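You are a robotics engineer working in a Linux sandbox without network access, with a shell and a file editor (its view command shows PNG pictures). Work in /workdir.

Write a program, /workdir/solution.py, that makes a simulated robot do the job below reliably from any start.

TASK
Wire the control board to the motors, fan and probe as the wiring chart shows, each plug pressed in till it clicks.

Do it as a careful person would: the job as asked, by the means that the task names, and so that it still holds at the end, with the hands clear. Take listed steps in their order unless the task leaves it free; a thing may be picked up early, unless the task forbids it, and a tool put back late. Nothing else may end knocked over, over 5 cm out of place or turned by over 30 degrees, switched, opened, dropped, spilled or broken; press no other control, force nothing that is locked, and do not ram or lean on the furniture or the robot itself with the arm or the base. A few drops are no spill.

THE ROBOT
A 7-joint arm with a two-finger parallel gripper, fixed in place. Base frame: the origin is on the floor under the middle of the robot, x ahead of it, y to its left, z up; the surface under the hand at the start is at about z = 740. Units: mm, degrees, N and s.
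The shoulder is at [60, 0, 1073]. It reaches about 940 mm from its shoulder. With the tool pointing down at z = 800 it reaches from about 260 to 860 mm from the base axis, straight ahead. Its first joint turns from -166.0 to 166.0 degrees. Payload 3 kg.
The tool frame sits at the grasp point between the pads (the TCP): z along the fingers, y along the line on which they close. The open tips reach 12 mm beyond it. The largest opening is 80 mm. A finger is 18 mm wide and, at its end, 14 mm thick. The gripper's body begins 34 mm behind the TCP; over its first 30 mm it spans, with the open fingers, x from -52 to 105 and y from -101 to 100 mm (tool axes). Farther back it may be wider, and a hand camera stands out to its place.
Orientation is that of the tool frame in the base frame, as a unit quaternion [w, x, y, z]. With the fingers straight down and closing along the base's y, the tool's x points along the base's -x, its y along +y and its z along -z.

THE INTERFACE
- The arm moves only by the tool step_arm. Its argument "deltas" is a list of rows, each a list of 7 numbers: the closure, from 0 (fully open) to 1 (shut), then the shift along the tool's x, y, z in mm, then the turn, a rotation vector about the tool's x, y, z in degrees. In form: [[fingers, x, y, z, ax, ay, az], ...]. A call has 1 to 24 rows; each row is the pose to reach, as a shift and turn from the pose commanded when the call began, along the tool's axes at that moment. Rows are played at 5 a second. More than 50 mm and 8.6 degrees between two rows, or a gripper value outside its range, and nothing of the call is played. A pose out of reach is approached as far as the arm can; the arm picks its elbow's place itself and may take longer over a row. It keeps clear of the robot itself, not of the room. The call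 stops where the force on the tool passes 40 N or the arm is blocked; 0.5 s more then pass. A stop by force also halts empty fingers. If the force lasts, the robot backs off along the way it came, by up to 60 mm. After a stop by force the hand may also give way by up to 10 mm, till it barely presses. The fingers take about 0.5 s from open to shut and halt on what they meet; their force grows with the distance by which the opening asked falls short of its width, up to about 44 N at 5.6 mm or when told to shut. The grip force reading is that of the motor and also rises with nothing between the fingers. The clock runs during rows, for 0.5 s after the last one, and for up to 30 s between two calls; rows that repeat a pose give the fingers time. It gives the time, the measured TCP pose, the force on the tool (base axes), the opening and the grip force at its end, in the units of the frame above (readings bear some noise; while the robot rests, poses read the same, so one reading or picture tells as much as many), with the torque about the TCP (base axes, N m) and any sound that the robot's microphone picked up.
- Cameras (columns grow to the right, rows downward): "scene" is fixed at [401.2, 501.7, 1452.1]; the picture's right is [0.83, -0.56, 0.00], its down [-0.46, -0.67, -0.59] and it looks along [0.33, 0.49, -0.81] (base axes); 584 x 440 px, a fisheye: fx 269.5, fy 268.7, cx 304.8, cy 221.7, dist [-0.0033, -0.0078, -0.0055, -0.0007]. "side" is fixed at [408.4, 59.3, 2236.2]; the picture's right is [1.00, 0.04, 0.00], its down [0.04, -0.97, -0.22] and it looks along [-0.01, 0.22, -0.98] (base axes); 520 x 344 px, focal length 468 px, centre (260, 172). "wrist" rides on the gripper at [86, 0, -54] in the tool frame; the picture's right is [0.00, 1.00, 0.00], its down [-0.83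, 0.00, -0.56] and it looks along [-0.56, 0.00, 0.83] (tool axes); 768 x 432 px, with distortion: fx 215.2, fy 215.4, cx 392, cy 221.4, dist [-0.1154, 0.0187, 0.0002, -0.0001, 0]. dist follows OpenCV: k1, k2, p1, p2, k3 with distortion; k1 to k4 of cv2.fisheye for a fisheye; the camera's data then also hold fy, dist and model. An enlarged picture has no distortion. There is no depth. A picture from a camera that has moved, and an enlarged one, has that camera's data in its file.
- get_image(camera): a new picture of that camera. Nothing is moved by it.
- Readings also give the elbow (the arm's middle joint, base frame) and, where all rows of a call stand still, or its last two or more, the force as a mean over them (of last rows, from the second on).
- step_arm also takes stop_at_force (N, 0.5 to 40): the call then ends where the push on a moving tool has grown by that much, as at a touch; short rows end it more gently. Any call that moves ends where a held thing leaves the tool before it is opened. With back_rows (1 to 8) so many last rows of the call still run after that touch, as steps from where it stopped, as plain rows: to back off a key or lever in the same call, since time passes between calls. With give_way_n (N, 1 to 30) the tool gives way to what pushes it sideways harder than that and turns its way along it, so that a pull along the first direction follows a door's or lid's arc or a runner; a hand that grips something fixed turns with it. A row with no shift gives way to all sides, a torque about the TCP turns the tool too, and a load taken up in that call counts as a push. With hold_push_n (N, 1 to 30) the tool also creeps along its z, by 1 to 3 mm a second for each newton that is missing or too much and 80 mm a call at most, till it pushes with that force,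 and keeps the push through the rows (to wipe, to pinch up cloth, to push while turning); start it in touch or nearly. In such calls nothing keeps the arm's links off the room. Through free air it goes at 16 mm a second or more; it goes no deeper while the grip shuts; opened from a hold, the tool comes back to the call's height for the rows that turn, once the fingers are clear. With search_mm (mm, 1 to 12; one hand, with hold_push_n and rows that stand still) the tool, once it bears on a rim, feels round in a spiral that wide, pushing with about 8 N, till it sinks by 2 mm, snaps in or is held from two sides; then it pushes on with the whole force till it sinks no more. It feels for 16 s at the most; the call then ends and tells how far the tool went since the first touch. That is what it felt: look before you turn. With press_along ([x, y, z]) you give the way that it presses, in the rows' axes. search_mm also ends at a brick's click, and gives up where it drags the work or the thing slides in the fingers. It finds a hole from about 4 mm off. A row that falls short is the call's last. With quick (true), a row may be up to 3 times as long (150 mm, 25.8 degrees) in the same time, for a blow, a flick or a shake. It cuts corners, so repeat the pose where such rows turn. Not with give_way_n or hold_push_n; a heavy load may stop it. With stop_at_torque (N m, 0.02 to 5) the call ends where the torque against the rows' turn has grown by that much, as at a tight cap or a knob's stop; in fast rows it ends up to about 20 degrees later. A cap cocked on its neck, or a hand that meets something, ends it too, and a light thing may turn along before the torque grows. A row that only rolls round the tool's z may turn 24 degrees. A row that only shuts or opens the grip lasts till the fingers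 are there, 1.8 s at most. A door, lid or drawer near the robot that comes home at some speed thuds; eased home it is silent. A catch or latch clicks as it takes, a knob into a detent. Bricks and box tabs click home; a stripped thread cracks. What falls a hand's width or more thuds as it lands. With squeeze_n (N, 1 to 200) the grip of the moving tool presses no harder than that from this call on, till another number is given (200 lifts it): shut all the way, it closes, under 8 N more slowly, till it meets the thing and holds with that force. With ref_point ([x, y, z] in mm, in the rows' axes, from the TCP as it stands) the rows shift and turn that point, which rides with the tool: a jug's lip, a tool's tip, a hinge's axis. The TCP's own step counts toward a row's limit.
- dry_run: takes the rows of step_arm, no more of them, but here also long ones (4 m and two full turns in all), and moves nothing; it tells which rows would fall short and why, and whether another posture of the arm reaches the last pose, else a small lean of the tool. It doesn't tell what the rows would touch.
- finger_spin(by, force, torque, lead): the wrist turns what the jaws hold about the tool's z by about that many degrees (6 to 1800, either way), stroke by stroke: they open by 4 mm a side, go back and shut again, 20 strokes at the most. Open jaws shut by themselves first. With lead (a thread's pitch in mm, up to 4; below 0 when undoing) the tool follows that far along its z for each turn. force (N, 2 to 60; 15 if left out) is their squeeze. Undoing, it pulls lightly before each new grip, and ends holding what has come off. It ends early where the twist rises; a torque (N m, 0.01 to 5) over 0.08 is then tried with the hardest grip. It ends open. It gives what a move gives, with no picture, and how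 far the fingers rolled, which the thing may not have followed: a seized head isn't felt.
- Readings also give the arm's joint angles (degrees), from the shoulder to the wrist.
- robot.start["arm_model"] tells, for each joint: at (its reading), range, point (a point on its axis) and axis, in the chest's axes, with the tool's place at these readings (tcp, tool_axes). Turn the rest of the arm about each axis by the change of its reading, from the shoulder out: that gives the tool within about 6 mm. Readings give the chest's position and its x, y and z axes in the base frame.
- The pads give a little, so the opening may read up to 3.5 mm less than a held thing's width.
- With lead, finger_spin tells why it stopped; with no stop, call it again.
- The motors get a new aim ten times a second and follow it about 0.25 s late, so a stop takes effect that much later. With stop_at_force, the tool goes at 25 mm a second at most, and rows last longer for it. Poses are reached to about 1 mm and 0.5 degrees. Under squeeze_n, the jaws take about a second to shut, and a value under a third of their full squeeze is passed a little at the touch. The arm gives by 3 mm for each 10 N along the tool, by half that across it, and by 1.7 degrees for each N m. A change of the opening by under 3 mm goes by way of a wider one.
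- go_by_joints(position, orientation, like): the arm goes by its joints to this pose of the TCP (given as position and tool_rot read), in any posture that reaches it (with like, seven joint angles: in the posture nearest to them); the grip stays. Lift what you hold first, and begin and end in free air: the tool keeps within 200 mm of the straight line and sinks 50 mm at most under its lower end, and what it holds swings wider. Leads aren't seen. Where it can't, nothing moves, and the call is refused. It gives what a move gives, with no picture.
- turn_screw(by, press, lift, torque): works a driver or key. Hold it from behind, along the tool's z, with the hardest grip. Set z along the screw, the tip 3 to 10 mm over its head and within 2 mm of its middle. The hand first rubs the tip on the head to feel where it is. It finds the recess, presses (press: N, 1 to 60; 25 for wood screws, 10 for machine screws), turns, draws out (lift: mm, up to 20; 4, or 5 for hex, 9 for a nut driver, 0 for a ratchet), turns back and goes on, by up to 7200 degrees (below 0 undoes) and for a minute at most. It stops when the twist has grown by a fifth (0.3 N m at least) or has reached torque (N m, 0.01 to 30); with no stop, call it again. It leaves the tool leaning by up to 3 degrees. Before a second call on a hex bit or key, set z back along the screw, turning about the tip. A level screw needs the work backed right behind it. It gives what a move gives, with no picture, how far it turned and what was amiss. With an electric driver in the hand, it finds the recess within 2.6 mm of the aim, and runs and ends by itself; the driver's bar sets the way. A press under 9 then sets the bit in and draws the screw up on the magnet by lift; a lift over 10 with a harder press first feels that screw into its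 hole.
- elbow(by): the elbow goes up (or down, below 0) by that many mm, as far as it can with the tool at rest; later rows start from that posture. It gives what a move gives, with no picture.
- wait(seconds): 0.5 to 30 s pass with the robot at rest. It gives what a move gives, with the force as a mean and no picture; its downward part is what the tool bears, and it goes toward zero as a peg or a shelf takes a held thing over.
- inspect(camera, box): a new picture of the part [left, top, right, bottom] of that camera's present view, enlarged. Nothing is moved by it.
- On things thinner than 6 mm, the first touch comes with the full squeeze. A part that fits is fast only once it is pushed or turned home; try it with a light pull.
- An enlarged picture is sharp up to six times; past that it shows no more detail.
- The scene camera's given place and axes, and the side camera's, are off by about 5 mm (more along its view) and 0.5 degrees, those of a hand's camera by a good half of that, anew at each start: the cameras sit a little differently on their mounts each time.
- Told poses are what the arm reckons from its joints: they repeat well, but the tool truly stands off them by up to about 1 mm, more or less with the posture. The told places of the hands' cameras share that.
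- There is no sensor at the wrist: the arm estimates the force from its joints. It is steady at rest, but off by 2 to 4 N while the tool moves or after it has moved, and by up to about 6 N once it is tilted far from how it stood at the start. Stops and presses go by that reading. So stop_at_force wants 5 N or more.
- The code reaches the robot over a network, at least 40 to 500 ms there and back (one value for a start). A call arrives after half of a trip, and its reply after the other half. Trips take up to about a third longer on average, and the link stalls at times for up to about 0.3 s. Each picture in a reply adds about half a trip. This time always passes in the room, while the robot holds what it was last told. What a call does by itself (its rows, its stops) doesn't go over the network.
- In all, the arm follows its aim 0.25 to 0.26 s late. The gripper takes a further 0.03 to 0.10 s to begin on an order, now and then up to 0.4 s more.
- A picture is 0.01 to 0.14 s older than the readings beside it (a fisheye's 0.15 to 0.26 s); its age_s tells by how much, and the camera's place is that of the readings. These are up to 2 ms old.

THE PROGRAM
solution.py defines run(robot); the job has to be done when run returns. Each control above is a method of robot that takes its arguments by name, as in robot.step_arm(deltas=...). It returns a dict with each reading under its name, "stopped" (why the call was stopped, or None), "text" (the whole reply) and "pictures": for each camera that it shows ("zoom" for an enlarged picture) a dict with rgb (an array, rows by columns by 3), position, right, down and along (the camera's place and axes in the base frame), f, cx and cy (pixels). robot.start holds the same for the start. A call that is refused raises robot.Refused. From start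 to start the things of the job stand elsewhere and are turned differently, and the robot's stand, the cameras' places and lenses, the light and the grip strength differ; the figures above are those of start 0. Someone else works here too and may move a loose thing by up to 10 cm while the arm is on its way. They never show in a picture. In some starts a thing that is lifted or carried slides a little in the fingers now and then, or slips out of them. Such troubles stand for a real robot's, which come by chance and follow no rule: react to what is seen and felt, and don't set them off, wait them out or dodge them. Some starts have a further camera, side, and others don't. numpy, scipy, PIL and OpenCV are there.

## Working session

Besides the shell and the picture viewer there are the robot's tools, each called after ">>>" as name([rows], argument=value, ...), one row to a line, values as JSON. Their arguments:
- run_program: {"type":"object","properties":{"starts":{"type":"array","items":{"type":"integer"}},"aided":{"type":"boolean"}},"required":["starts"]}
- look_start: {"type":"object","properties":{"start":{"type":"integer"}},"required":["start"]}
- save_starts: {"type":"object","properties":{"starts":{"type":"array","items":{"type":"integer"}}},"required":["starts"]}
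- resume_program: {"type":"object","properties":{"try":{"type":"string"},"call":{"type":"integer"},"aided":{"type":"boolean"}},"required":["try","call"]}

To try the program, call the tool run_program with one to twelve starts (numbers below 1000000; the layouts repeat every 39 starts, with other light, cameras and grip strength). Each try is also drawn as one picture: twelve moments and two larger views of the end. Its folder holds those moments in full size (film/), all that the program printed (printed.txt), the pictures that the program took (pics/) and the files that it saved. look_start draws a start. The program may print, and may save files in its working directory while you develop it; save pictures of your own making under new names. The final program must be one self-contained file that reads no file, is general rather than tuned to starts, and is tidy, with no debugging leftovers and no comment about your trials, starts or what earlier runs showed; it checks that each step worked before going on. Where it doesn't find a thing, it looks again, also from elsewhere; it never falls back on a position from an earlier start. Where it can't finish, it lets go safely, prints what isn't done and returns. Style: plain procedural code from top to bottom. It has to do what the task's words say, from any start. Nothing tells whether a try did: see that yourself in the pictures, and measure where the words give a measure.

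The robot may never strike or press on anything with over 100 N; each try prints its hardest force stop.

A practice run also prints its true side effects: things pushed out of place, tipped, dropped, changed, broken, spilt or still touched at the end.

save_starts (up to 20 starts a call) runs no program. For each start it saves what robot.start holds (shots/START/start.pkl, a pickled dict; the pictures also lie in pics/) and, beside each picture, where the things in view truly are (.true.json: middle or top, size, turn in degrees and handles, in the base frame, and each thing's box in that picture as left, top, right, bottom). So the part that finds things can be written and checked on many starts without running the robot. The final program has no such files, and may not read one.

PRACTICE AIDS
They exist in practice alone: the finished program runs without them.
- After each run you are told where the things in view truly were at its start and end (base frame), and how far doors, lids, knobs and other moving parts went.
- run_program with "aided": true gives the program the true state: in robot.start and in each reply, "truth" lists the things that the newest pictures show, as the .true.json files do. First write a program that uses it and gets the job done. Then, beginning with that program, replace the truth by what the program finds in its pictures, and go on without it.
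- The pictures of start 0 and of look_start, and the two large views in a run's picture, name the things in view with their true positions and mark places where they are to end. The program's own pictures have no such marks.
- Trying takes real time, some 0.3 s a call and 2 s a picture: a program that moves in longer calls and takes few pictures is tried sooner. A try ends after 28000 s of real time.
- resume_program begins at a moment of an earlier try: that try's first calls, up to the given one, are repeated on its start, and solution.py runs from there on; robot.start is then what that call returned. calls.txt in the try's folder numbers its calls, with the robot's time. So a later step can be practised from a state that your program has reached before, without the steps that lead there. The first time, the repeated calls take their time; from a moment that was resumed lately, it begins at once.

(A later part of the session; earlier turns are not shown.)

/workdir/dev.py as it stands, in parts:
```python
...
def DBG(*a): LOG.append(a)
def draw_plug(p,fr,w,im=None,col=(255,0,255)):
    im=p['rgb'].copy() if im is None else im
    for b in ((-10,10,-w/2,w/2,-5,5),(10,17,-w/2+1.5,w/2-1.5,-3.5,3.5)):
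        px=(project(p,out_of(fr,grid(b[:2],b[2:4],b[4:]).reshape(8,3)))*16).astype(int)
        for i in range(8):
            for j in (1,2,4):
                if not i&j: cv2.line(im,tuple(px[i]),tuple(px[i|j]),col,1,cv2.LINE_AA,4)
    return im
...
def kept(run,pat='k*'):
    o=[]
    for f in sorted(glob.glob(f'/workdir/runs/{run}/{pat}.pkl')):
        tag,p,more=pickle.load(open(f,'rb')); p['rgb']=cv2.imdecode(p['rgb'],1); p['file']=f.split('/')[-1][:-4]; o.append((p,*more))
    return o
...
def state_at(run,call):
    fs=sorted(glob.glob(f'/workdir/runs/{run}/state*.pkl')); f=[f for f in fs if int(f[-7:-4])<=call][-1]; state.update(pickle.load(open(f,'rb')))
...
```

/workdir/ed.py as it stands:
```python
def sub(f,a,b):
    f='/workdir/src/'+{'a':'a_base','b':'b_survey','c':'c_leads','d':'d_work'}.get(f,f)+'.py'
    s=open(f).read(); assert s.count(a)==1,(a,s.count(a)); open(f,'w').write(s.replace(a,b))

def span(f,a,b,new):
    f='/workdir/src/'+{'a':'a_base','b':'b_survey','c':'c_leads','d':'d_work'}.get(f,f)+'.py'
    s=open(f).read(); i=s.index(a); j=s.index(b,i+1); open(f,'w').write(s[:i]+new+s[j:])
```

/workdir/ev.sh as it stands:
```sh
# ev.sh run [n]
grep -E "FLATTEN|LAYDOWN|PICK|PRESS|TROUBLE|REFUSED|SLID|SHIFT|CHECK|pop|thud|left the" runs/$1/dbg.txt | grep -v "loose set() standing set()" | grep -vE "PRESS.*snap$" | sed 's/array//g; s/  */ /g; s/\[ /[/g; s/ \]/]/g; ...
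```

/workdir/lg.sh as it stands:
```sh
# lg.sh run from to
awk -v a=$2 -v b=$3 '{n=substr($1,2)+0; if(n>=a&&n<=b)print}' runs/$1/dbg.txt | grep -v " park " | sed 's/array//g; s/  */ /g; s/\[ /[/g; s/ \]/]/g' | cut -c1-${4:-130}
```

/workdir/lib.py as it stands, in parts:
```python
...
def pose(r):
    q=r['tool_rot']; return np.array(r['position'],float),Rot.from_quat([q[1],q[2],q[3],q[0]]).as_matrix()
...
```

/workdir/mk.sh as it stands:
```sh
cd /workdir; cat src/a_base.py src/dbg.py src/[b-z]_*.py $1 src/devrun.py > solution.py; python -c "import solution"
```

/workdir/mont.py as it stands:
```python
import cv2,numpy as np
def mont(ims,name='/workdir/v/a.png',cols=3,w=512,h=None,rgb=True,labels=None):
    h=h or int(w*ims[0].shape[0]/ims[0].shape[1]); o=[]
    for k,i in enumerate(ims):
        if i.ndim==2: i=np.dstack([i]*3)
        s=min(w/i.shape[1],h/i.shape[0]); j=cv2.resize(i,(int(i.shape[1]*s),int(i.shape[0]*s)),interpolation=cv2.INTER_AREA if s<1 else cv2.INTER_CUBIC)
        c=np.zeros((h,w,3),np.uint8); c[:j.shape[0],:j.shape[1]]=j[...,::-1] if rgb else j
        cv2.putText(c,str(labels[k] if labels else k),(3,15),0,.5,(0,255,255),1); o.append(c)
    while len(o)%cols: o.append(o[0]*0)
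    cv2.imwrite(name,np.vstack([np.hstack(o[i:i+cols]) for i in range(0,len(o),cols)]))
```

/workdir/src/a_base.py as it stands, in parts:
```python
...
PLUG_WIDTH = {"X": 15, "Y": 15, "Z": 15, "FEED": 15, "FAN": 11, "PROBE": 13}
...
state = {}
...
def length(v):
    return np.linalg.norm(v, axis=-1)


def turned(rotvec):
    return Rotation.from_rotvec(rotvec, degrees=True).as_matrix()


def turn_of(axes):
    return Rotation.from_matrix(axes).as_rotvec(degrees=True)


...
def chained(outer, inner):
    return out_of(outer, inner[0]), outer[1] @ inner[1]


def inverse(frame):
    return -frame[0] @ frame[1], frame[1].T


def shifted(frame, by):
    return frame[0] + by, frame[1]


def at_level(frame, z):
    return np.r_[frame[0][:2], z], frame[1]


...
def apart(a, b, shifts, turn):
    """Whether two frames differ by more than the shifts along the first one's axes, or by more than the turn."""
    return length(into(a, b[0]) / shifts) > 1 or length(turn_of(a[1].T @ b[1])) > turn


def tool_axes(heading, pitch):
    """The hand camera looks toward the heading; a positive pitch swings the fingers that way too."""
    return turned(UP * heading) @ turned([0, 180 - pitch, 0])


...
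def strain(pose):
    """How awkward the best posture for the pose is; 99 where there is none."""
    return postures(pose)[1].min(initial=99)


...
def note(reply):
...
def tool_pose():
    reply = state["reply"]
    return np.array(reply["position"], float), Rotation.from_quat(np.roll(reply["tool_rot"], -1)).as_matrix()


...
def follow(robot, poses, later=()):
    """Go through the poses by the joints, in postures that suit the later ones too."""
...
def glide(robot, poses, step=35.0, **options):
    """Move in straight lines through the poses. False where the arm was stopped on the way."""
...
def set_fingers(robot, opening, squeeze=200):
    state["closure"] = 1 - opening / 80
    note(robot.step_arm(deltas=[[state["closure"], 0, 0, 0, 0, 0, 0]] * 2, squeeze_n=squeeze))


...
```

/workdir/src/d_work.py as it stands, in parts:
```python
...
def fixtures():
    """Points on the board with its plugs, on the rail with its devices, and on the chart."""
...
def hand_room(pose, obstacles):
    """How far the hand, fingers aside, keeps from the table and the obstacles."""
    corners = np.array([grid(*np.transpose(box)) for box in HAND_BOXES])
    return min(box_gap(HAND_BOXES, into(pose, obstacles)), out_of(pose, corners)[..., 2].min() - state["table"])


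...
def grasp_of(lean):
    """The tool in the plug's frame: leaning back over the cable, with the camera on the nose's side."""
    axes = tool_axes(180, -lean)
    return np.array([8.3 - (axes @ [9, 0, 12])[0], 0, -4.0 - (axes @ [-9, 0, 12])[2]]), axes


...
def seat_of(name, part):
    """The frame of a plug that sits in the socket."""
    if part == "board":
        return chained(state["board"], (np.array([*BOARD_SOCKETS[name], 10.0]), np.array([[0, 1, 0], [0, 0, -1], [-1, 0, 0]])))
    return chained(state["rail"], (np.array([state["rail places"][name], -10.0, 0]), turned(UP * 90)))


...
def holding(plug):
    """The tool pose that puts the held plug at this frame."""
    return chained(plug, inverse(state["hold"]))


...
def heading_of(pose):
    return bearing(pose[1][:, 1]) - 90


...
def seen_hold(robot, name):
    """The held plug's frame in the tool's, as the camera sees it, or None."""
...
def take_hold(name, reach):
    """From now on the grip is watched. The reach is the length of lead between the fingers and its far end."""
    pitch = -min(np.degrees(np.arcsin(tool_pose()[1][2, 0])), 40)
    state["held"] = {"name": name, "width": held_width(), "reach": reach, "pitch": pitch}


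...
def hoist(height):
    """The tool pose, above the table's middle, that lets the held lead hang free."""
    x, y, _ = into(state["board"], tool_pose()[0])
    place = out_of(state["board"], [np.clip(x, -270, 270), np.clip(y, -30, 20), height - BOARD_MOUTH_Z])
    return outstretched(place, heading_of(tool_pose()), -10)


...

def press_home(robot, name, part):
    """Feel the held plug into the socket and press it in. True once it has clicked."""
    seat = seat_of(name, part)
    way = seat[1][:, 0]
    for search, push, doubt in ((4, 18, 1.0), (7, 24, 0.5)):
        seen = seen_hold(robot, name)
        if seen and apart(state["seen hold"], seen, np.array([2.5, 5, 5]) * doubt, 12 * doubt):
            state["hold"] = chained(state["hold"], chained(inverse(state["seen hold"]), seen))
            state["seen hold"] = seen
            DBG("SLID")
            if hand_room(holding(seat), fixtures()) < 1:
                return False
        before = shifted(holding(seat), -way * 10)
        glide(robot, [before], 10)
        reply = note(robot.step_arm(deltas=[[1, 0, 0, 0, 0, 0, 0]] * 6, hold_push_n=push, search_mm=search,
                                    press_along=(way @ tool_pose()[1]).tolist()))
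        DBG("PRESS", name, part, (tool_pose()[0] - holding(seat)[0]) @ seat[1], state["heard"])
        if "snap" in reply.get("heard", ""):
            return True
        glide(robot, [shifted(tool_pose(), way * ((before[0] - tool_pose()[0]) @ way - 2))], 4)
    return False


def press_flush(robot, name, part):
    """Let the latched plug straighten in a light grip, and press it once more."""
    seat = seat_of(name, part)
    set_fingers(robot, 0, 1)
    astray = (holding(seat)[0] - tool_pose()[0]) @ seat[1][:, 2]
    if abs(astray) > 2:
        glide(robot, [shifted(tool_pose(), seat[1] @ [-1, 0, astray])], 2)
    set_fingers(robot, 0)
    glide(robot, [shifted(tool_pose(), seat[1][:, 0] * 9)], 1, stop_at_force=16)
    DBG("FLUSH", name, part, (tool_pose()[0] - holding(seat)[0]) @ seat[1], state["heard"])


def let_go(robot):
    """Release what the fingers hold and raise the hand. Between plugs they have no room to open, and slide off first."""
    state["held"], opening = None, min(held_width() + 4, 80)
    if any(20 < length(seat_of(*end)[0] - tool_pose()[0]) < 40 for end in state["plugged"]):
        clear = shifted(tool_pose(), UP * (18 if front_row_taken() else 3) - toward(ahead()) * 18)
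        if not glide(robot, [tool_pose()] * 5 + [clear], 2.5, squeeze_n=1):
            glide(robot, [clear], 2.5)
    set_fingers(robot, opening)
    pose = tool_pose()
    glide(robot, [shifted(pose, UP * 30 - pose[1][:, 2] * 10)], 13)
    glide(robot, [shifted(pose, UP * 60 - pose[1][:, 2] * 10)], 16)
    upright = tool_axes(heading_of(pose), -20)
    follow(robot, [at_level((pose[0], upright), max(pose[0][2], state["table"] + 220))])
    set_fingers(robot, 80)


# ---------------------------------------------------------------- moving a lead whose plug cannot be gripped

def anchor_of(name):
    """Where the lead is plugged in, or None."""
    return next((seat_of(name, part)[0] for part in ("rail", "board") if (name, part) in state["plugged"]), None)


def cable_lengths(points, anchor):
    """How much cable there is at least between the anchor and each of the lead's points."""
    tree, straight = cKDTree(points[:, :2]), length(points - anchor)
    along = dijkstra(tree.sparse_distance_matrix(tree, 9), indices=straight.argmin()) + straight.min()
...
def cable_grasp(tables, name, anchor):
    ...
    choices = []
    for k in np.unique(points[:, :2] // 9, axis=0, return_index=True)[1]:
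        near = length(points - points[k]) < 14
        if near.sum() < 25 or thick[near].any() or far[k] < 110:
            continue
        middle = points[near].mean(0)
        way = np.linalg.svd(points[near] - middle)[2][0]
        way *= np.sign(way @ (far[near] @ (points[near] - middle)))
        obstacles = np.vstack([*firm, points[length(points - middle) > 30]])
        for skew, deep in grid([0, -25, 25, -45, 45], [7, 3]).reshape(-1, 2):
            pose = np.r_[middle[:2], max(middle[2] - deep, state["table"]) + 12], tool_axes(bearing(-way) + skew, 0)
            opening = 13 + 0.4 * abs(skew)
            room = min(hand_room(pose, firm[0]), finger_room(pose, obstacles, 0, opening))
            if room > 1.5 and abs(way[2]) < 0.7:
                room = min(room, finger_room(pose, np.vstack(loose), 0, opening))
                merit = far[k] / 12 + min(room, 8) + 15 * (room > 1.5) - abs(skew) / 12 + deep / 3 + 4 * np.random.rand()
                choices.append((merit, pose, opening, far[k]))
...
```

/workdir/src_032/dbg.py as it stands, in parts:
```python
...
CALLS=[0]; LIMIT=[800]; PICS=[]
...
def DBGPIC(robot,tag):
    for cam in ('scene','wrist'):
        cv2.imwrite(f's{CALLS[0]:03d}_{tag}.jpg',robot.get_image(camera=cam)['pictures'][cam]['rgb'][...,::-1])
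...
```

View /workdir/v/a.png

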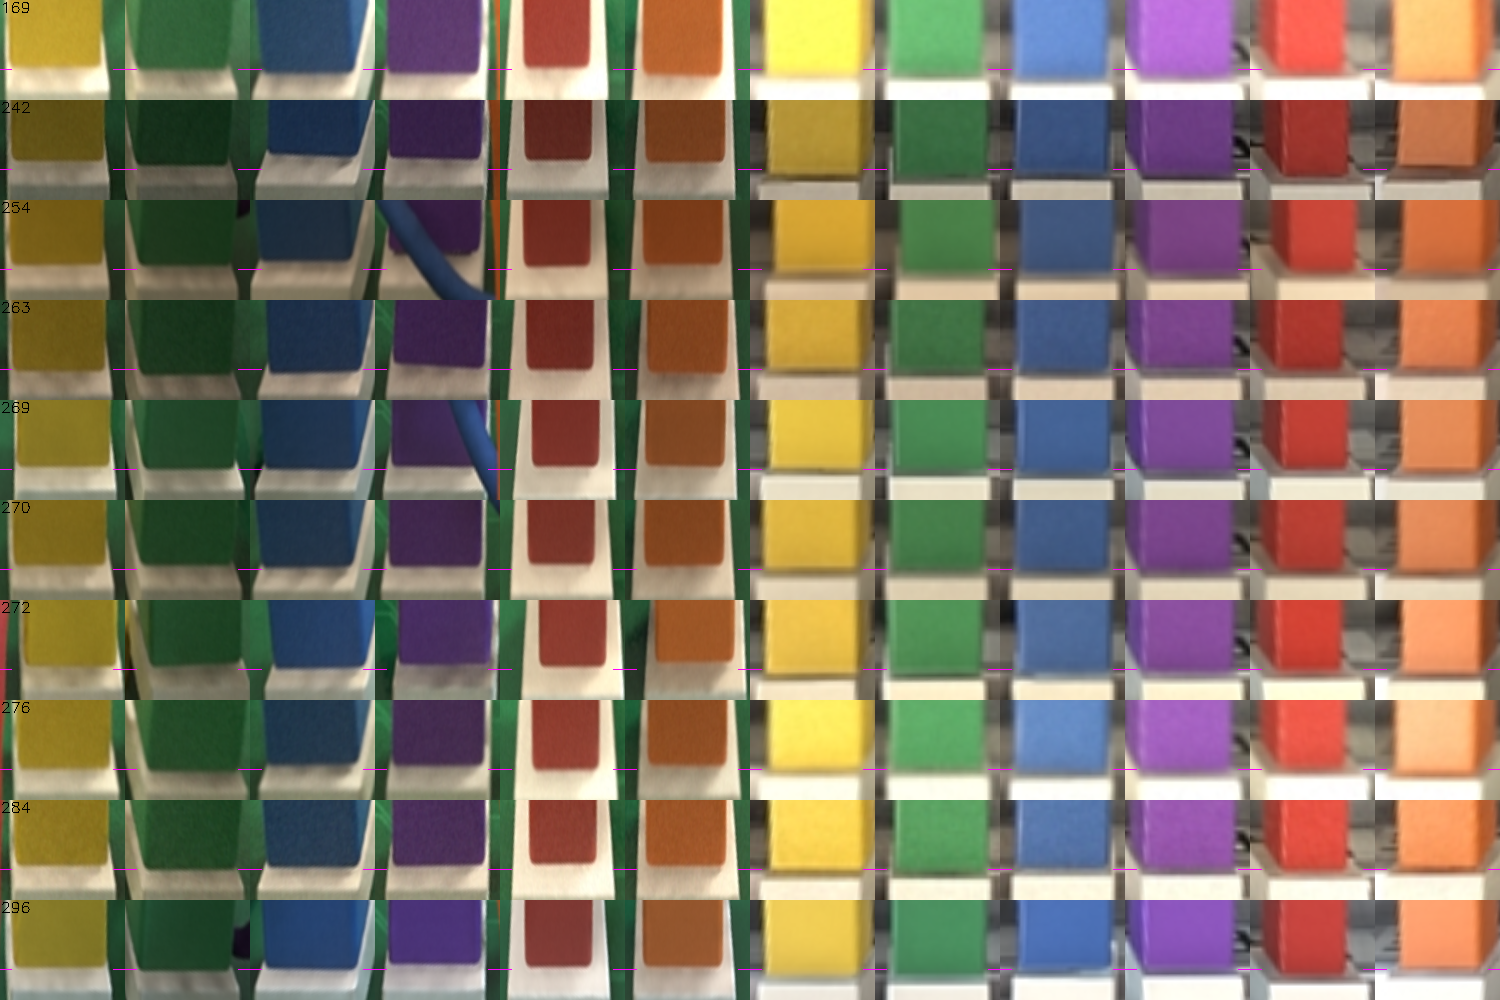

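View /workdir/runs/041_start270/m342.jpg

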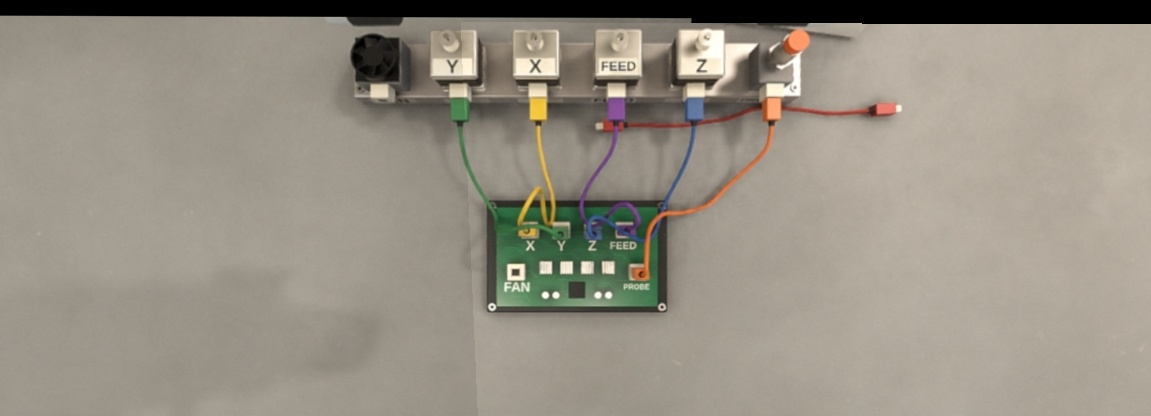

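```bash
cd /workdir && cat ed.py && python - <<'E'
exec(open('ed.py').read())
sub('d','points[length(points - middle) > 30]])','points[thick | (length(points - middle) > 30)]])')
sub('d','''    upright = tool_axes(heading_of(pose), -20)
    follow(robot, [at_level((pose[0], upright), max(pose[0][2], state["table"] + 220))])
''','''    raised = at_level((pose[0], tool_axes(heading_of(pose), -20)), max(pose[0][2], state["table"] + 220))
    follow(robot, [raised if strain(raised) < 30 else hoist(300)])
''')
E
sh ev.sh 041_start263 200 170; grep -n "def lead_points" -A22 src/c_leads.py
```

```text
def sub(f,a,b):
    f='/workdir/src/'+{'a':'a_base','b':'b_survey','c':'c_leads','d':'d_work'}.get(f,f)+'.py'
    s=open(f).read(); assert s.count(a)==1,(a,s.count(a)); open(f,'w').write(s.replace(a,b))

def span(f,a,b,new):
    f='/workdir/src/'+{'a':'a_base','b':'b_survey','c':'c_leads','d':'d_work'}.get(f,f)+'.py'
    s=open(f).read(); i=s.index(a); j=s.index(b,i+1); open(f,'w').write(s[:i]+new+s[j:])
[22 31] PICK FEED rail [[357 16] -41 [144 -143] 119] 8
[52 84] PICK FEED board [[226 -1] -81] 2
[84 131] PICK Z rail [[-399 -2] 77 [-137  -66] -105] 8
[114 179] PICK Z board [[310 9] -78] 2
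[139 218]  [15 -24 45] F [-0 -0 -0] w 5 [-13 67 59 118 -147 36 99] STOP stopped in row 12: the held thing left the tool; the commanded pose is now the measured one EXTRA 
[149 230] PICK X rail [[203 -69] 84 [472  -100] -95] 4
[160 247] REFUSED [74 37 -0 54 -20 90 -87]
[181 281] PICK X board [[-240 -2] 87] 2
[214 328] PICK Y rail [[-470 -35] 84 [-201 -70] -98] 8
[244 372] PICK Y board [[-262 -75] 110] 2
[269 412]  [-14 -26 45] F [0 0 0] w 0 [-9 65 59 119 -146 41 103] STOP stopped in row 13: the held thing left the tool; the commanded pose is now the measured one EXTRA {'
[279 423] PICK FAN rail [[169 32] 104 [428 109] -72] 3
[309 472] PICK FAN board [[-363 -41] 93] 2
[341 518] PICK PROBE rail [[-314  88] 84 [-45 72] -89] 2
[352 535] REFUSED [23 13 -4 97 0 51 -179]
[373 571] PICK PROBE board [[355 -64] -108] 2
[391 597] SLID
[393 603] PRESS PROBE board [-0 3 2] 
[397 609] PRESS PROBE board [-0 -0 2] 
[398 610] TROUBLE the plug did not click
[400 610] LAYDOWN PROBE
[420 641] PICK PROBE board [[341 -79] -133] 3
[429 656] FLATTEN PROBE 7 [-19 -1] 13
76:def lead_points(tables, name):
77-    """Points along a lead in space, from maps seen from different places, and which of them lie on a plug."""
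78-    top, *others = tables
79-    heights = np.arange(2, 130, 1.5)
80-    mine = (top["tint"] == NAMES.index(name)) & (top["depth"] > 1.3)
81-    spots = at_height(top["lens"], top["points"][mine][:, None], state["table"] + heights)
82-    miss = np.tile(heights * 0.003, (len(spots), 1))
83-    for table in others:
84-        seen = cKDTree(table["points"][(table["tint"] == NAMES.index(name)) & (table["depth"] > 1.3)])
85-        miss += np.minimum(seen.query(at_height(table["lens"], spots, state["table"] + 5))[0], 4)
86-    miss = ndimage.gaussian_filter1d(miss, 1.5, axis=1)
87-    found = miss.min(1) < 3
88-    return spots[np.arange(len(spots)), miss.argmin(1)][found], top["thick"][mine][found]
89-
90-
91-def plug_sight(picture, name, near):
92-    """The plug nearest to a point in a picture: a map of the distance from its outline (mm) and the ray to it."""
93-    camera = camera_of(picture)
94-    scale = length(near - camera[0]) / picture["f"]
95-    mask = (tints(picture["rgb"], 7) == NAMES.index(name)).astype(np.uint8)
96-    cores = depth_in(cv2.morphologyEx(mask, cv2.MORPH_CLOSE, disc(5))) * scale > 3.4
97-    count, labels, _, middles = cv2.connectedComponentsWithStats(cores.astype(np.uint8))
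98-    if count < 2:
```

```bash
cd /workdir && sh lg.sh 041_start263 373 400 250 | grep -v plan; cat dev.py; ls runs/041_start263 | grep -E "^k3[789]"
```

```text
[373 571.6] PICK PROBE board [(([355.3, -64.1]), -108)] 2
[374 575.7] . [294.6 -134. 125.4] F [1.4 0.2 2.1] w 79.9 [24 26 9 119 -60 60 -42]
[375 575.7] plug 0.06 [354.7 -63.2 -23.] -109.93
[376 578.1] . [348.5 -60.3 71.2] F [-0.5 0.1 1.1] w 79.9 [15 45 17 96 -66 67 -44]
[377 578.1] fit 0.29 0.23 [673.4 214.4 744.2] [0.1 -4.6]
[377 578.1] plug 0.29 [354.4 -62.2 -25.] -109.91
[378 580.5] . [348.5 -60.7 31.7] F [0.1 1.7 0.1] w 22.6 [16 50 16 94 -68 65 -41]
[379 582.0] . [348.4 -59.3 15.7] F [1.3 -1.1 -0.2] w 22.6 [17 52 15 93 -68 65 -40]
[380 583.3] . [348.2 -59.3 15.7] F [0.5 -0.3 -0.4] w 12.5 [17 52 15 93 -68 65 -40]
[381 583.3] near PROBE 0.08 [-0. -0.3 0.5] [0. 0.9 0.4]
[382 585.3] . [323.7 -35.4 75.3] F [0.9 -0.5 1.] w 12.2 [19 48 17 91 -64 70 -44]
[383 586.9] . [275.9 -41.4 84.6] F [0. 1.4 2.4] w 12.0 [15 54 28 78 -48 88 -23]
[384 588.5] . [227.9 -47.6 94.5] F [0.6 0.3 0.] w 12.0 [3 57 42 78 -37 90 6]
[385 590.1] . [179.7 -53.5 88.3] F [-1.8 1.2 0.4] w 12.0 [-12 48 52 108 -47 55 19]
[386 591.8] . [131. -59.2 83.1] F [1.5 -0.9 -0.8] w 12.0 [-19 47 53 122 -82 27 48]
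[387 594.0] . [83.2 -65.5 76.6] F [0.1 -0.4 0.2] w 12.0 [-25 57 60 127 -143 32 98]
[388 595.1] . [82.6 -66. 57.9] F [-0.4 -0.3 -1.2] w 12.0 [-26 63 61 126 -147 34 96]
[389 596.3] . [57.8 -65. 58.] F [2.8 0.3 -0.6] w 12.0 [-23 63 61 127 -145 37 96]
[390 597.5] . [58. -51. 56.6] F [0.8 -0.7 -2.6] w 12.0 [-22 64 61 124 -144 36 95]
[391 597.5] near PROBE 0.18 [2.2 -0.3 -5.5] [0. -0. 0.1]
[391 597.5] SLID
[392 598.7] . [58.4 -56.1 57.3] F [0.6 0.2 -2.2] w 12.0 [-23 64 61 125 -147 37 97]
[393 603.5] . [60.9 -59.1 47.5] F [0.7 0.7 2.2] w 12.0 [-23 66 60 126 -151 38 98] STOP stopped in row 6: it sank and bears again, or is held from two sides; the commanded pose is now the measured one EXTRA {'the tool went since the first touch': [-0.
[393 603.5] PRESS PROBE board [-0.6 3. 2.2] 
[394 604.8] . [61.3 -59.3 58.3] F [0.8 -0.2 -0.4] w 12.0 [-24 65 61 126 -149 38 97]
[395 604.8] near PROBE 0.24 [-0.5 -0. -0.8] [-0. 0.7 1.]
[396 606.0] . [57.5 -56.1 56.9] F [2.3 0.1 0.4] w 12.0 [-23 65 61 125 -146 38 96]
[397 609.6] . [57.5 -59. 47.] F [1.3 0.8 3.8] w 12.0 [-23 67 61 126 -151 39 98] STOP stopped in row 6: it sank and bears again, or is held from two sides; the commanded pose is now the measured one EXTRA {'the tool went since the first touch': [-2.0,
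[397 609.6] PRESS PROBE board [-0.1 -0.5 2.1] 
[398 610.8] . [58.4 -58.9 57.3] F [-1.7 0.5 -0.5] w 12.0 [-24 65 62 126 -150 39 98]
[398 610.8] TROUBLE the plug did not click
[400 610.8] LAYDOWN PROBE
import glob,pickle,json,time,sys
from mont import *
for f in sorted(glob.glob('/workdir/src/[a-z]_*.py')): exec(compile(open(f).read(),f,'exec'))
np.set_printoptions(precision=2,suppress=True,linewidth=190)
LOG=[]
def DBG(*a): LOG.append(a)
def draw_plug(p,fr,w,im=None,col=(255,0,255)):
    im=p['rgb'].copy() if im is None else im
    for b in ((-10,10,-w/2,w/2,-5,5),(10,17,-w/2+1.5,w/2-1.5,-3.5,3.5)):
        px=(project(p,out_of(fr,grid(b[:2],b[2:4],b[4:]).reshape(8,3)))*16).astype(int)
        for i in range(8):
            for j in (1,2,4):
                if not i&j: cv2.line(im,tuple(px[i]),tuple(px[i|j]),col,1,cv2.LINE_AA,4)
    return im
def truths(s):
    T=[]
    for f in glob.glob(f'/workdir/shots/{s%39}/pics/*.true.json'):
        t=json.load(open(f)); T+=t['things'] if isinstance(t,dict) else t
    return T
def kept(run,pat='k*'):
    o=[]
    for f in sorted(glob.glob(f'/workdir/runs/{run}/{pat}.pkl')):
        tag,p,more=pickle.load(open(f,'rb')); p['rgb']=cv2.imdecode(p['rgb'],1); p['file']=f.split('/')[-1][:-4]; o.append((p,*more))
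    return o
def load_state(run,k=0):
    state.update(pickle.load(open(sorted(glob.glob(f'/workdir/runs/{run}/state*.pkl'))[k],'rb')))
def zooms(run):
    "call number -> picture, from the run's own pics"
    calls=[int(l.split()[0]) for l in open(f'/workdir/runs/{run}/calls.txt') if l.split()[-1] in ('inspect',)]
    fs=sorted(glob.glob(f'/workdir/runs/{run}/pics/*_zoom.png'),key=lambda f:int(f.split('/')[-1].split('_')[0]))
    return dict(zip(calls[-len(fs):],fs))
def loadpic(f): return dict(json.load(open(f[:-3]+'json')),rgb=cv2.imread(f)[...,::-1].copy(),on_hand=True)
PAL=np.array([[255,255,0],[0,255,0],[0,90,255],[200,0,255],[255,0,0],[255,140,0],[0,0,0]],np.uint8)
def topv(im): return np.ascontiguousarray(im.swapaxes(0,1)[::-1])
RP={"FAN": -180, "Y": -108, "X": -36, "FEED": 36, "Z": 108, "PROBE": 180}
def layout(k):
    load_state('009_start2',1); B=pickle.load(open('/workdir/boards.pkl','rb'))[k]
    st=pickle.load(open(f'/workdir/shots/{k}/start.pkl','rb'))
    state.update(board=(B[0],B[1]),chest=B[2],arm=st['arm_model'],reply=st,table=740.)
    state.update({'plugged':set(),'held width':None}); state['rail']=(out_of(state['board'],[0,120,8]),B[1])
def put(pose,q=None):
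    if q is None: q=postures(pose)[0][0]
    state['reply']=dict(state['reply'],position=pose[0],tool_rot=np.roll(Rotation.from_matrix(pose[1]).as_quat(),1)); state['reply']['joint angles']=q
def stray_of(steps):
    a,qa=tool_pose(),joint_angles(); o=[]
    for b,qb in steps:
        S=np.linspace(0,1,11); tcp=arm_poses(qa+S[:,None]*(qb-qa))[0]; d=tcp-(a[0]+S[:,None]*(b[0]-a[0])); o.append((length(d).max(),d[:,2].min(),np.abs(qb-qa).max())); a,qa=b,qb
    return np.array(o)
def survey_pics(run,n=7):
    load_state(run,0)
    fs=sorted(glob.glob(f'/workdir/runs/{run}/pics/*_zoom.png'),key=lambda f:int(f.split('/')[-1].split('_')[0]))[:n]
    P=[]
    for f in fs:
        p=loadpic(f); p['tool']=chained(camera_of(p),inverse(state['mount'])); P.append(p)
    return P
def state_at(run,call):
    fs=sorted(glob.glob(f'/workdir/runs/{run}/state*.pkl')); f=[f for f in fs if int(f[-7:-4])<=call][-1]; state.update(pickle.load(open(f,'rb')))
def table_at(run,call):
    global go_look,photo,DBGMAP
    P=pickle.load(open(f'/workdir/runs/{run}/o{call:03d}.pkl','rb')); P=[dict(p,rgb=cv2.imdecode(p['rgb'],1)) for p in P]
    keep=go_look,photo; go_look=lambda *a:None; photo=lambda *a:P.pop(0); DBGMAP=lambda *a:None
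    t=overview(None,0); go_look,photo=keep; return t
k375_look.pkl
k377_look.pkl
k381_hold.pkl
k391_hold.pkl
k395_hold.pkl
```

```bash
cd /workdir && cat > t41.py <<'E'
exec(open('dev.py').read())
r='041_start263'; state_at(r,381)
ims=[]
for p,name,exp in kept(r,'k3[89]*hold'):
    ims.append(draw_plug(p,exp,PLUG_WIDTH[name]))
mont(ims,cols=3,w=600)
E
python t41.py; grep -E "^\[(393|397)" runs/041_start263/dbg.txt | cut -c1-400; cat res.py slip.py
```

```text
[393 603.5]    . [ 60.9 -59.1  47.5] F [0.7 0.7 2.2] w 12.0 [ -23   66   60  126 -151   38   98] STOP stopped in row 6: it sank and bears again, or is held from two sides; the commanded pose is now the measured one EXTRA {'the tool went since the first touch': [-0.2, -4.0, -6.2], 'stopped in row 6': 'it sank and bears again, or is held from two sides; the commanded pose is now the measured one'}
[393 603.5] PRESS PROBE board [-0.6  3.   2.2] 
[397 609.6]    . [ 57.5 -59.   47. ] F [1.3 0.8 3.8] w 12.0 [ -23   67   61  126 -151   39   98] STOP stopped in row 6: it sank and bears again, or is held from two sides; the commanded pose is now the measured one EXTRA {'the tool went since the first touch': [-2.0, -1.9, -6.3], 'stopped in row 6': 'it sank and bears again, or is held from two sides; the commanded pose is now the measured one'}
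[397 609.6] PRESS PROBE board [-0.1 -0.5  2.1] 
# usage: res.py run call [limit]  -> solution.py that resumes from the state saved at that call
import sys,pickle,base64,zlib,subprocess
run,call=sys.argv[1],int(sys.argv[2]); st=pickle.load(open(f'runs/{run}/state{call:03d}.pkl','rb'))
for k in ('scene','reply'): st.pop(k,None)
st['lens']=dict(st['lens'],rgb=st['lens']['rgb']*0)
extra=open(sys.argv[3]).read() if len(sys.argv)>3 else 'def test(robot):\n    while not state["finished"]: attempt(take_turn,robot)\n'
open('/tmp/x.py','w').write(f'''
import base64,zlib
{extra}
def run(robot):
    robot=DBGRobot(robot); CALLS[0]={call}
    state.update(midline=0.,finished=False,attempts=dict.fromkeys(NAMES,0)); state.update(pickle.loads(zlib.decompress(base64.b64decode({base64.b64encode(zlib.compress(pickle.dumps(st)))!r}))))
    state['reply']=robot.wait(seconds=0.5)
    test(robot); print(len(state["plugged"]), "plugged")
''')
subprocess.run('sh mk.sh /tmp/x.py',shell=True)

LIMIT[0]=800
_swing=swing_to; SLIPS=[2]; RNG=np.random.default_rng()
def swing_to(robot,pose,posture,splits=3):
    _swing(robot,pose,posture,splits)
    if state["held"] and state["held"]["width"]>8 and SLIPS[0] and RNG.random()<0.07:
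        SLIPS[0]-=1; DBG("SHIFT EMULATED SLIP",into(state["board"],tool_pose()[0]))
        robot.step_arm(deltas=[[1-(held_width()+8)/80,0,0,0,0,0,0]]*4)
        set_fingers(robot,0)
```

View /workdir/v/a.png

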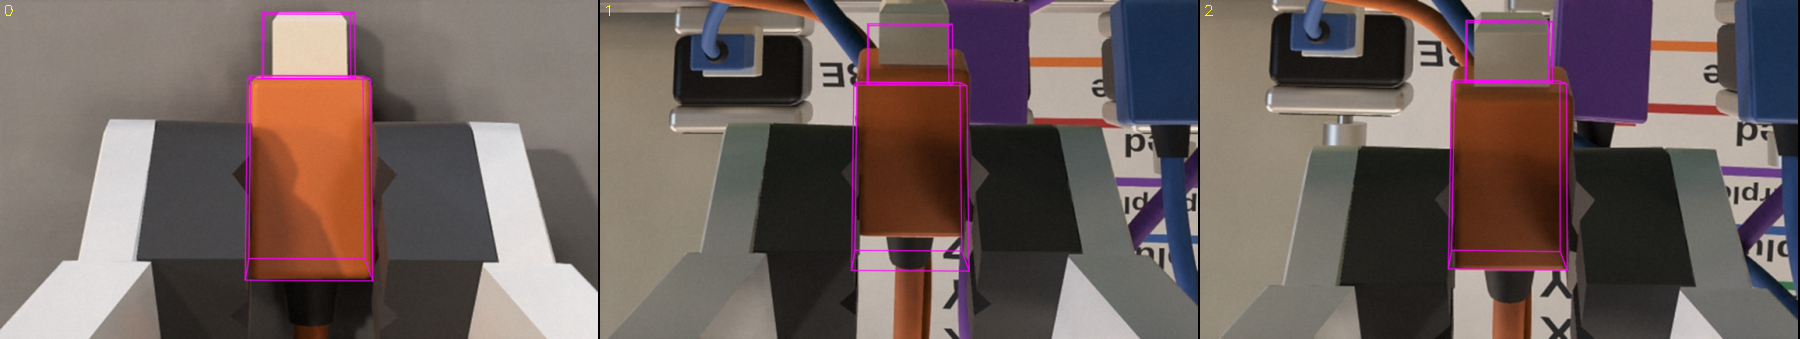

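```bash
cd /workdir && ls runs/041_start263/state3* && sed -n '390,396p' runs/041_start263/calls.txt && cat > e9.py <<'E'
def test(robot):
    CALLS[0]=393
    name,part='PROBE','board'
    state['closure']=1; state['heard']=''
    state['hold']=chained(inverse(grasp_of(45)),(np.array([2.2,0,-6.]),np.eye(3)))
    take_hold(name,255)
    DBGPIC(robot,'a')
    press_flush(robot,name,part)
    DBGPIC(robot,'b')
    print(state['heard'])
    press_flush(robot,name,part)
    print(state['heard'])
    DBGPIC(robot,'c')
E
python res.py 041_start263 370 e9.py
```

```text
runs/041_start263/state306.pkl
runs/041_start263/state338.pkl
runs/041_start263/state370.pkl
390 598.7 s step_arm
391 603.5 s step_arm
392 604.8 s step_arm
393 604.9 s inspect
394 606.0 s step_arm
395 609.6 s step_arm
396 610.8 s step_arm
```

>>> resume_program(try="041_start263", call=391)

```text
start 263: the program ran to its end; ended at 629 s after 14 calls; force stops 0; side effects: none; picture: runs/042_start263/film.png
truly, at the start (base frame, mm): yellow lead middle [645.0, 212.0, 742.0]; yellow plug middle [559.0, 321.0, 745.0], turned 40.0 degrees; yellow plug middle [731.0, 104.0, 745.0], turned -141.0 degrees; green lead middle [192.0, 707.0, 742.0]; green plug middle [109.0, 818.0, 745.0], turned 38.0 degrees; green plug middle [278.0, 599.0, 745.0], turned -142.0 degrees; blue lead middle [252.0, 673.0, 742.0]; blue plug middle [182.0, 793.0, 745.0], turned 31.0 degrees; blue plug middle [326.0, 556.0, 745.0], turned -149.0 degrees; purple lead middle [597.0, 275.0, 743.0]; purple plug middle [464.0, 308.0, 745.0], turned 72.0 degrees; purple plug middle [734.0, 270.0, 745.0], turned -84.0 degrees; red lead middle [728.0, 351.0, 742.0]; red plug middle [605.0, 415.0, 745.0], turned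 62.0 degrees; red plug middle [849.0, 284.0, 745.0], turned -118.0 degrees; orange lead middle [399.0, 696.0, 742.0]
truly, at the end (base frame, mm): yellow lead middle [464.0, 558.0, 796.0]; yellow plug middle [523.0, 616.0, 776.0], turned -45.0 degrees; yellow plug middle [436.0, 542.0, 775.0], turned 135.0 degrees; green lead middle [440.0, 568.0, 794.0]; green plug middle [456.0, 519.0, 775.0], turned 135.0 degrees; green plug middle [472.0, 667.0, 776.0], turned -45.0 degrees; blue lead middle [526.0, 483.0, 785.0]; blue plug middle [478.0, 498.0, 775.0], turned 136.0 degrees; blue plug middle [625.0, 514.0, 776.0], turned -45.0 degrees; purple lead middle [502.0, 518.0, 786.0]; purple plug middle [573.0, 565.0, 775.0], turned -46.0 degrees; purple plug middle [500.0, 478.0, 775.0], turned 134.0 degrees; red lead middle [408.0, 602.0, 779.0]; red plug middle [398.0, 522.0, 775.0], turned 135.0 degrees; red plug middle [421.0, 718.0, 776.0], turned -45.0 degrees; orange lead middle [635.0, 345.0, 749.0]


11 plugged
```

```bash
cd /workdir && sh lg.sh 042_start263 0 900 150; python - <<'E'
exec(open('dev.py').read())
fs=sorted(glob.glob('runs/042_start263/s*.jpg'))
mont([cv2.imread(f)[100:330,250:530] for f in fs[1::2]],rgb=False,w=560)
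E
```

```text
[396 618.5] . [60.3 -65.2 31.8] F [0. -0.3 -0.4] w 0.0 [-22 67 60 126 -149 40 98]
[397 620.1] . [60.3 -59.7 32.3] F [-5.8 -6.1 0.2] w 0.0 [-22 67 59 124 -148 39 97]
[398 621.1] . [60.4 -59.6 32.3] F [-5.9 -6.3 0.4] w 0.0 [-22 67 59 124 -148 39 97]
[399 623.5] . [60.7 -58.3 33.7] F [-0.9 -3.1 5.8] w 0.0 [-22 67 60 124 -148 39 97] STOP stopped in row 9: the force on the tool changed by as much as 
[399 623.5] FLUSH PROBE board [13. 2.7 1.5] 
[402 624.9] . [60.7 -58.3 33.7] F [-2.9 -8.1 6.7] w 0.0 [-22 67 60 124 -148 39 97]
[403 626.0] . [60.7 -58.3 33.7] F [-3.1 -8.1 6.8] w 0.0 [-22 67 60 124 -148 39 97]
[404 628.3] . [61.5 -57.9 34.2] F [1.5 -4. 4.3] w 0.0 [-22 68 60 124 -149 39 97] STOP stopped in row 8: the force on the tool changed by as much as wa
[404 628.3] FLUSH PROBE board [12.5 3.5 1.1] 
```

View /workdir/v/a.png

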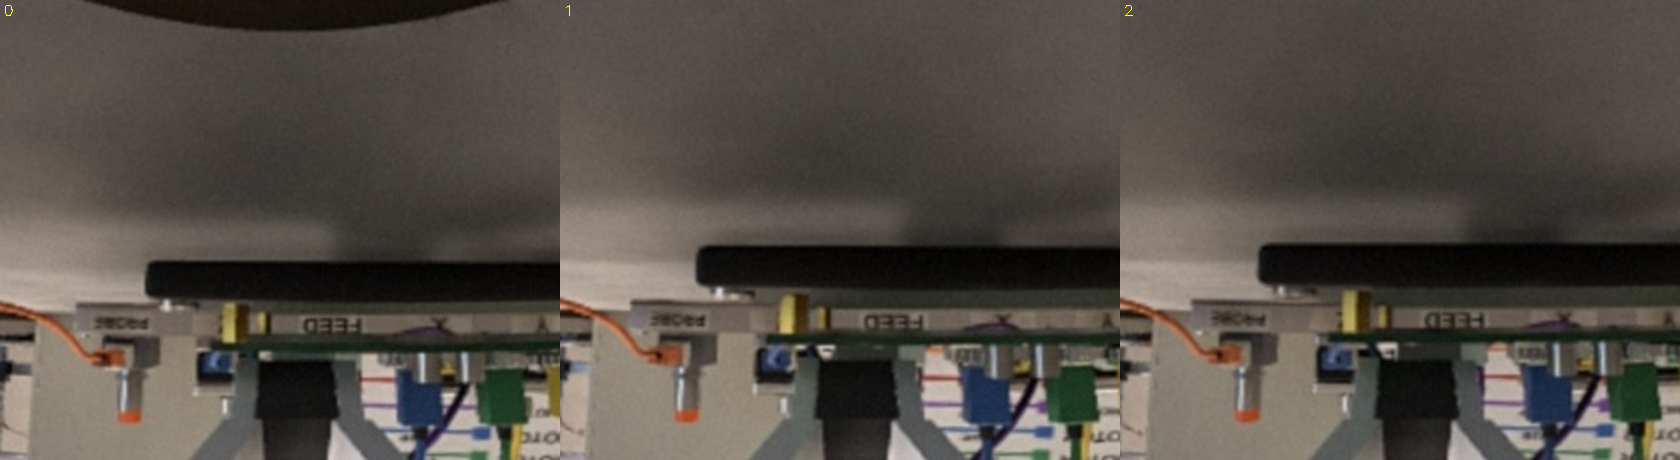

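```bash
cd /workdir && cp -r src src_041 && python - <<'E'
exec(open('ed.py').read())
span('d','def press_home','def let_go','''def press_flush(robot, name, part):
    """Let the plug straighten in its socket, in a light grip, and press it once more."""
    seat = seat_of(name, part)
    set_fingers(robot, 0, 1)
    astray = (holding(seat)[0] - tool_pose()[0]) @ seat[1][:, 2]
    if abs(astray) > 2:
        glide(robot, [shifted(tool_pose(), seat[1] @ [-1, 0, astray])], 2)
    set_fingers(robot, 0)
    glide(robot, [shifted(tool_pose(), seat[1][:, 0] * 9)], 1, stop_at_force=16)
    DBG("FLUSH", name, part, (tool_pose()[0] - holding(seat)[0]) @ seat[1], state["heard"])


def press_home(robot, name, part):
    """Feel the held plug into the socket and press it in. True once it has clicked."""
    seat, clicks = seat_of(name, part), state["heard"].count("snap")
    way = seat[1][:, 0]
    for search, push, doubt in ((4, 18, 1.0), (7, 24, 0.5)):
        seen = seen_hold(robot, name)
        if seen and apart(state["seen hold"], seen, np.array([2.5, 5, 5]) * doubt, 12 * doubt):
            state["hold"] = chained(state["hold"], chained(inverse(state["seen hold"]), seen))
            state["seen hold"] = seen
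            DBG("SLID")
            if hand_room(holding(seat), fixtures()) < 1:
                return False
        before = shifted(holding(seat), -way * 10)
        glide(robot, [before], 10)
        note(robot.step_arm(deltas=[[1, 0, 0, 0, 0, 0, 0]] * 6, hold_push_n=push, search_mm=search,
                            press_along=(way @ tool_pose()[1]).tolist()))
        DBG("PRESS", name, part, (tool_pose()[0] - holding(seat)[0]) @ seat[1], state["heard"])
        if state["heard"].count("snap") == clicks and (tool_pose()[0] - before[0]) @ way > 7.5:
            press_flush(robot, name, part)
        if state["heard"].count("snap") > clicks:
            return True
        glide(robot, [shifted(tool_pose(), way * ((before[0] - tool_pose()[0]) @ way - 2))], 4)
    return False


''')
E
cat > tilt.py <<'E'

LIMIT[0]=330
_pick=pick; TILTS=[14,16,20,22,-15,25,25,18,20,20,20,20,20,20]
def pick(robot,name,part,options):
    o=min(options,key=lambda o:o[0]); t=TILTS.pop(0) if state["attempts"][name]<=2 and part!="table" else 0
    _pick(robot,name,part,[(o[0],o[1]-t,o[2],o[3])])
    nose=(np.array([15.,0,0]),np.eye(3))
    state["hold"]=chained(chained(chained(state["hold"],nose),(np.zeros(3),turned([0,t,0]))),inverse(nose))
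    DBG("SHIFT tilt",t,o[1],turn_of(state["hold"][1].T@inverse(grasp_of(o[1]))[1]))
E
sh mk.sh tilt.py; python - <<'E'
import os; os.chdir('/workdir')
exec(open('dev.py').read())
h=inverse(grasp_of(25)); h=chained(h,(np.zeros(3),turned([0,20,0]))); print(turn_of(h[1].T@inverse(grasp_of(45))[1]))
E
```

```text
[0. 0. 0.]
```

>>> run_program(starts=[254])

```text
start 254: the program ran to its end; ended at 527 s after 330 calls; force stops 0; side effects: none; picture: runs/043_start254/film.png
truly, at the start (base frame, mm): yellow lead middle [429.0, -204.0, 742.0]; yellow plug middle [417.0, -66.0, 745.0], turned 5.0 degrees; yellow plug middle [443.0, -342.0, 745.0], turned -175.0 degrees; green lead middle [452.0, 410.0, 743.0]; green plug middle [470.0, 546.0, 745.0], turned 0.0 degrees; green plug middle [422.0, 275.0, 745.0], turned 164.0 degrees; blue lead middle [443.0, 366.0, 742.0]; blue plug middle [401.0, 496.0, 745.0], turned 11.0 degrees; blue plug middle [506.0, 244.0, 745.0], turned -156.0 degrees; purple lead middle [582.0, -134.0, 742.0]; purple plug middle [632.0, -5.0, 745.0], turned -22.0 degrees; purple plug middle [533.0, -263.0, 745.0], turned 159.0 degrees; red lead middle [628.0, -204.0, 742.0]; red plug middle [632.0, -66.0, 745.0], turned -10.0 degrees; red plug middle [633.0, -342.0, 745.0], turned -176.0 degrees; orange lead middle [560.0, 387.0, 742.0]
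truly, at the end (base frame, mm): yellow lead middle [573.0, 105.0, 796.0]; yellow plug middle [541.0, 125.0, 775.0], turned 90.0 degrees; green lead middle [557.0, 253.0, 748.0]; green plug middle [530.0, 379.0, 745.0], turned -3.0 degrees; green plug middle [653.0, 188.0, 774.0], turned -90.0 degrees; blue lead middle [562.0, 23.0, 787.0]; blue plug middle [539.0, 66.0, 776.0], turned 90.0 degrees; blue plug middle [654.0, -27.0, 775.0], turned -93.0 degrees; purple lead middle [568.0, 59.0, 789.0]; purple plug middle [541.0, 35.0, 775.0], turned 90.0 degrees; purple plug middle [655.0, 45.0, 775.0], turned -93.0 degrees; red lead middle [628.0, -204.0, 742.0]; red plug middle [632.0, -66.0, 745.0], turned -10.0 degrees; red plug middle [633.0, -342.0, 745.0], turned -176.0 degrees; orange lead middle [546.0, -163.0, 744.0]; orange plug middle [518.0, -297.0, 746.0], turned 161.0 degrees
Setback: a place is out of reach
Setback: a place is out of reach
call limit 7
```

```bash
cd /workdir && grep -E "SHIFT|PRESS|FLUSH|SLID|TROUBLE|LAYD" runs/043_start254/dbg.txt | cut -c1-100
```

```text
[30 47.2] SHIFT tilt 14 25 [ 0. -0.  0.]
[41 66.2] PRESS FEED rail [-0.   0.5  0.3] snap
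[44 70.8] FLUSH FEED rail [0.1 0.4 0.7] snap
[52 83.7] TROUBLE a place is out of reach
[65 98.1] SHIFT tilt 0 48 [0. 0. 0.]
[77 117.6] PRESS FEED board [-0.5 -1.3  0.8] snap
[80 121.8] FLUSH FEED board [-0.5 -1.4  0.9] snap
[96 146.3] SHIFT tilt 20 25 [0. 0. 0.]
[107 171.1] PRESS Z rail [-3.   1.7  1.3] 
[109 172.3] SLID
[111 182.4] PRESS Z rail [-1.2  1.3  0.1] snap
[114 186.5] FLUSH Z rail [-1.1  1.3  0.3] snap
[122 198.5] TROUBLE a place is out of reach
[135 213.0] SHIFT tilt 0 48 [0. 0. 0.]
[149 237.2] PRESS Z board [-0.4 -1.5  0.8] snap
[152 241.3] FLUSH Z board [-0.3 -1.5  0.9] snap
[171 268.7] SHIFT tilt -15 25 [-0. -0.  0.]
[182 295.3] PRESS X rail [-1.4  0.2 -0.3] snap
[185 299.4] FLUSH X rail [-1.   0.4 -0.4] snap
[201 322.7] SHIFT tilt 0 15 [0. 0. 0.]
[201 322.7] LAYDOWN PROBE
[236 378.7] SHIFT tilt 0 15 [0. 0. 0.]
[236 378.7] LAYDOWN PROBE
[267 425.2] SHIFT tilt 0 45 [0. 0. 0.]
[282 449.1] PRESS X board [-0.4 -0.8  1.3] snap
[285 453.4] FLUSH X board [-0.3 -0.9  1.5] snap
[302 477.2] SHIFT tilt 25 25 [ 0. -0.  0.]
[313 500.0] PRESS Y rail [-4.7  1.2  0.2] 
[315 501.0] SLID
[317 506.5] PRESS Y rail [-3.3  0.7  0.3] snap
[320 510.7] FLUSH Y rail [-3.1  0.7  0.5] snap
```

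```bash
cd /workdir && ls runs | tail -3 && diff -r src src_041 | head -80; cat > tilt.py <<'E'

LIMIT[0]=480
_pick=pick; _look=look_at_plug; TILTS=[12,16,20,22,18,14,20,20,20,20,20,20]; T=[0]
def look_at_plug(robot,name,part,lean,rough):
    h=state["hold"]; state["hold"]=inverse(grasp_of(lean+T[0]))
    p=_look(robot,name,part,lean+T[0],rough); state["hold"]=h
    return p
def pick(robot,name,part,options):
    o=min(options,key=lambda o:o[0]); t=T[0]=TILTS.pop(0) if state["attempts"][name]<=2 and part=="board" else 0
    _pick(robot,name,part,[(o[0],o[1]-t,o[2],o[3])])
    nose=(np.array([15.,0,0]),np.eye(3))
    state["hold"]=chained(chained(chained(state["hold"],nose),(np.zeros(3),turned([0,t,0]))),inverse(nose))
    DBG("SHIFT tilt",t,o[1])
E
sh mk.sh tilt.py
```

```text
041_start296
042_start263
043_start254
diff -r src/d_work.py src_041/d_work.py
352,363d351
< def press_flush(robot, name, part):
<     """Let the plug straighten in its socket, in a light grip, and press it once more."""
<     seat = seat_of(name, part)
<     set_fingers(robot, 0, 1)
<     astray = (holding(seat)[0] - tool_pose()[0]) @ seat[1][:, 2]
<     if abs(astray) > 2:
<         glide(robot, [shifted(tool_pose(), seat[1] @ [-1, 0, astray])], 2)
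<     set_fingers(robot, 0)
<     glide(robot, [shifted(tool_pose(), seat[1][:, 0] * 9)], 1, stop_at_force=16)
<     DBG("FLUSH", name, part, (tool_pose()[0] - holding(seat)[0]) @ seat[1], state["heard"])
< 
< 
366c354
<     seat, clicks = seat_of(name, part), state["heard"].count("snap")
---
>     seat = seat_of(name, part)
378,379c366,367
<         note(robot.step_arm(deltas=[[1, 0, 0, 0, 0, 0, 0]] * 6, hold_push_n=push, search_mm=search,
<                             press_along=(way @ tool_pose()[1]).tolist()))
---
>         reply = note(robot.step_arm(deltas=[[1, 0, 0, 0, 0, 0, 0]] * 6, hold_push_n=push, search_mm=search,
>                                     press_along=(way @ tool_pose()[1]).tolist()))
381,383c369
<         if state["heard"].count("snap") == clicks and (tool_pose()[0] - before[0]) @ way > 7.5:
<             press_flush(robot, name, part)
<         if state["heard"].count("snap") > clicks:
---
>         if "snap" in reply.get("heard", ""):
386a373,384
> 
> 
> def press_flush(robot, name, part):
>     """Let the latched plug straighten in a light grip, and press it once more."""
>     seat = seat_of(name, part)
>     set_fingers(robot, 0, 1)
>     astray = (holding(seat)[0] - tool_pose()[0]) @ seat[1][:, 2]
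>     if abs(astray) > 2:
>         glide(robot, [shifted(tool_pose(), seat[1] @ [-1, 0, astray])], 2)
>     set_fingers(robot, 0)
>     glide(robot, [shifted(tool_pose(), seat[1][:, 0] * 9)], 1, stop_at_force=16)
>     DBG("FLUSH", name, part, (tool_pose()[0] - holding(seat)[0]) @ seat[1], state["heard"])
```

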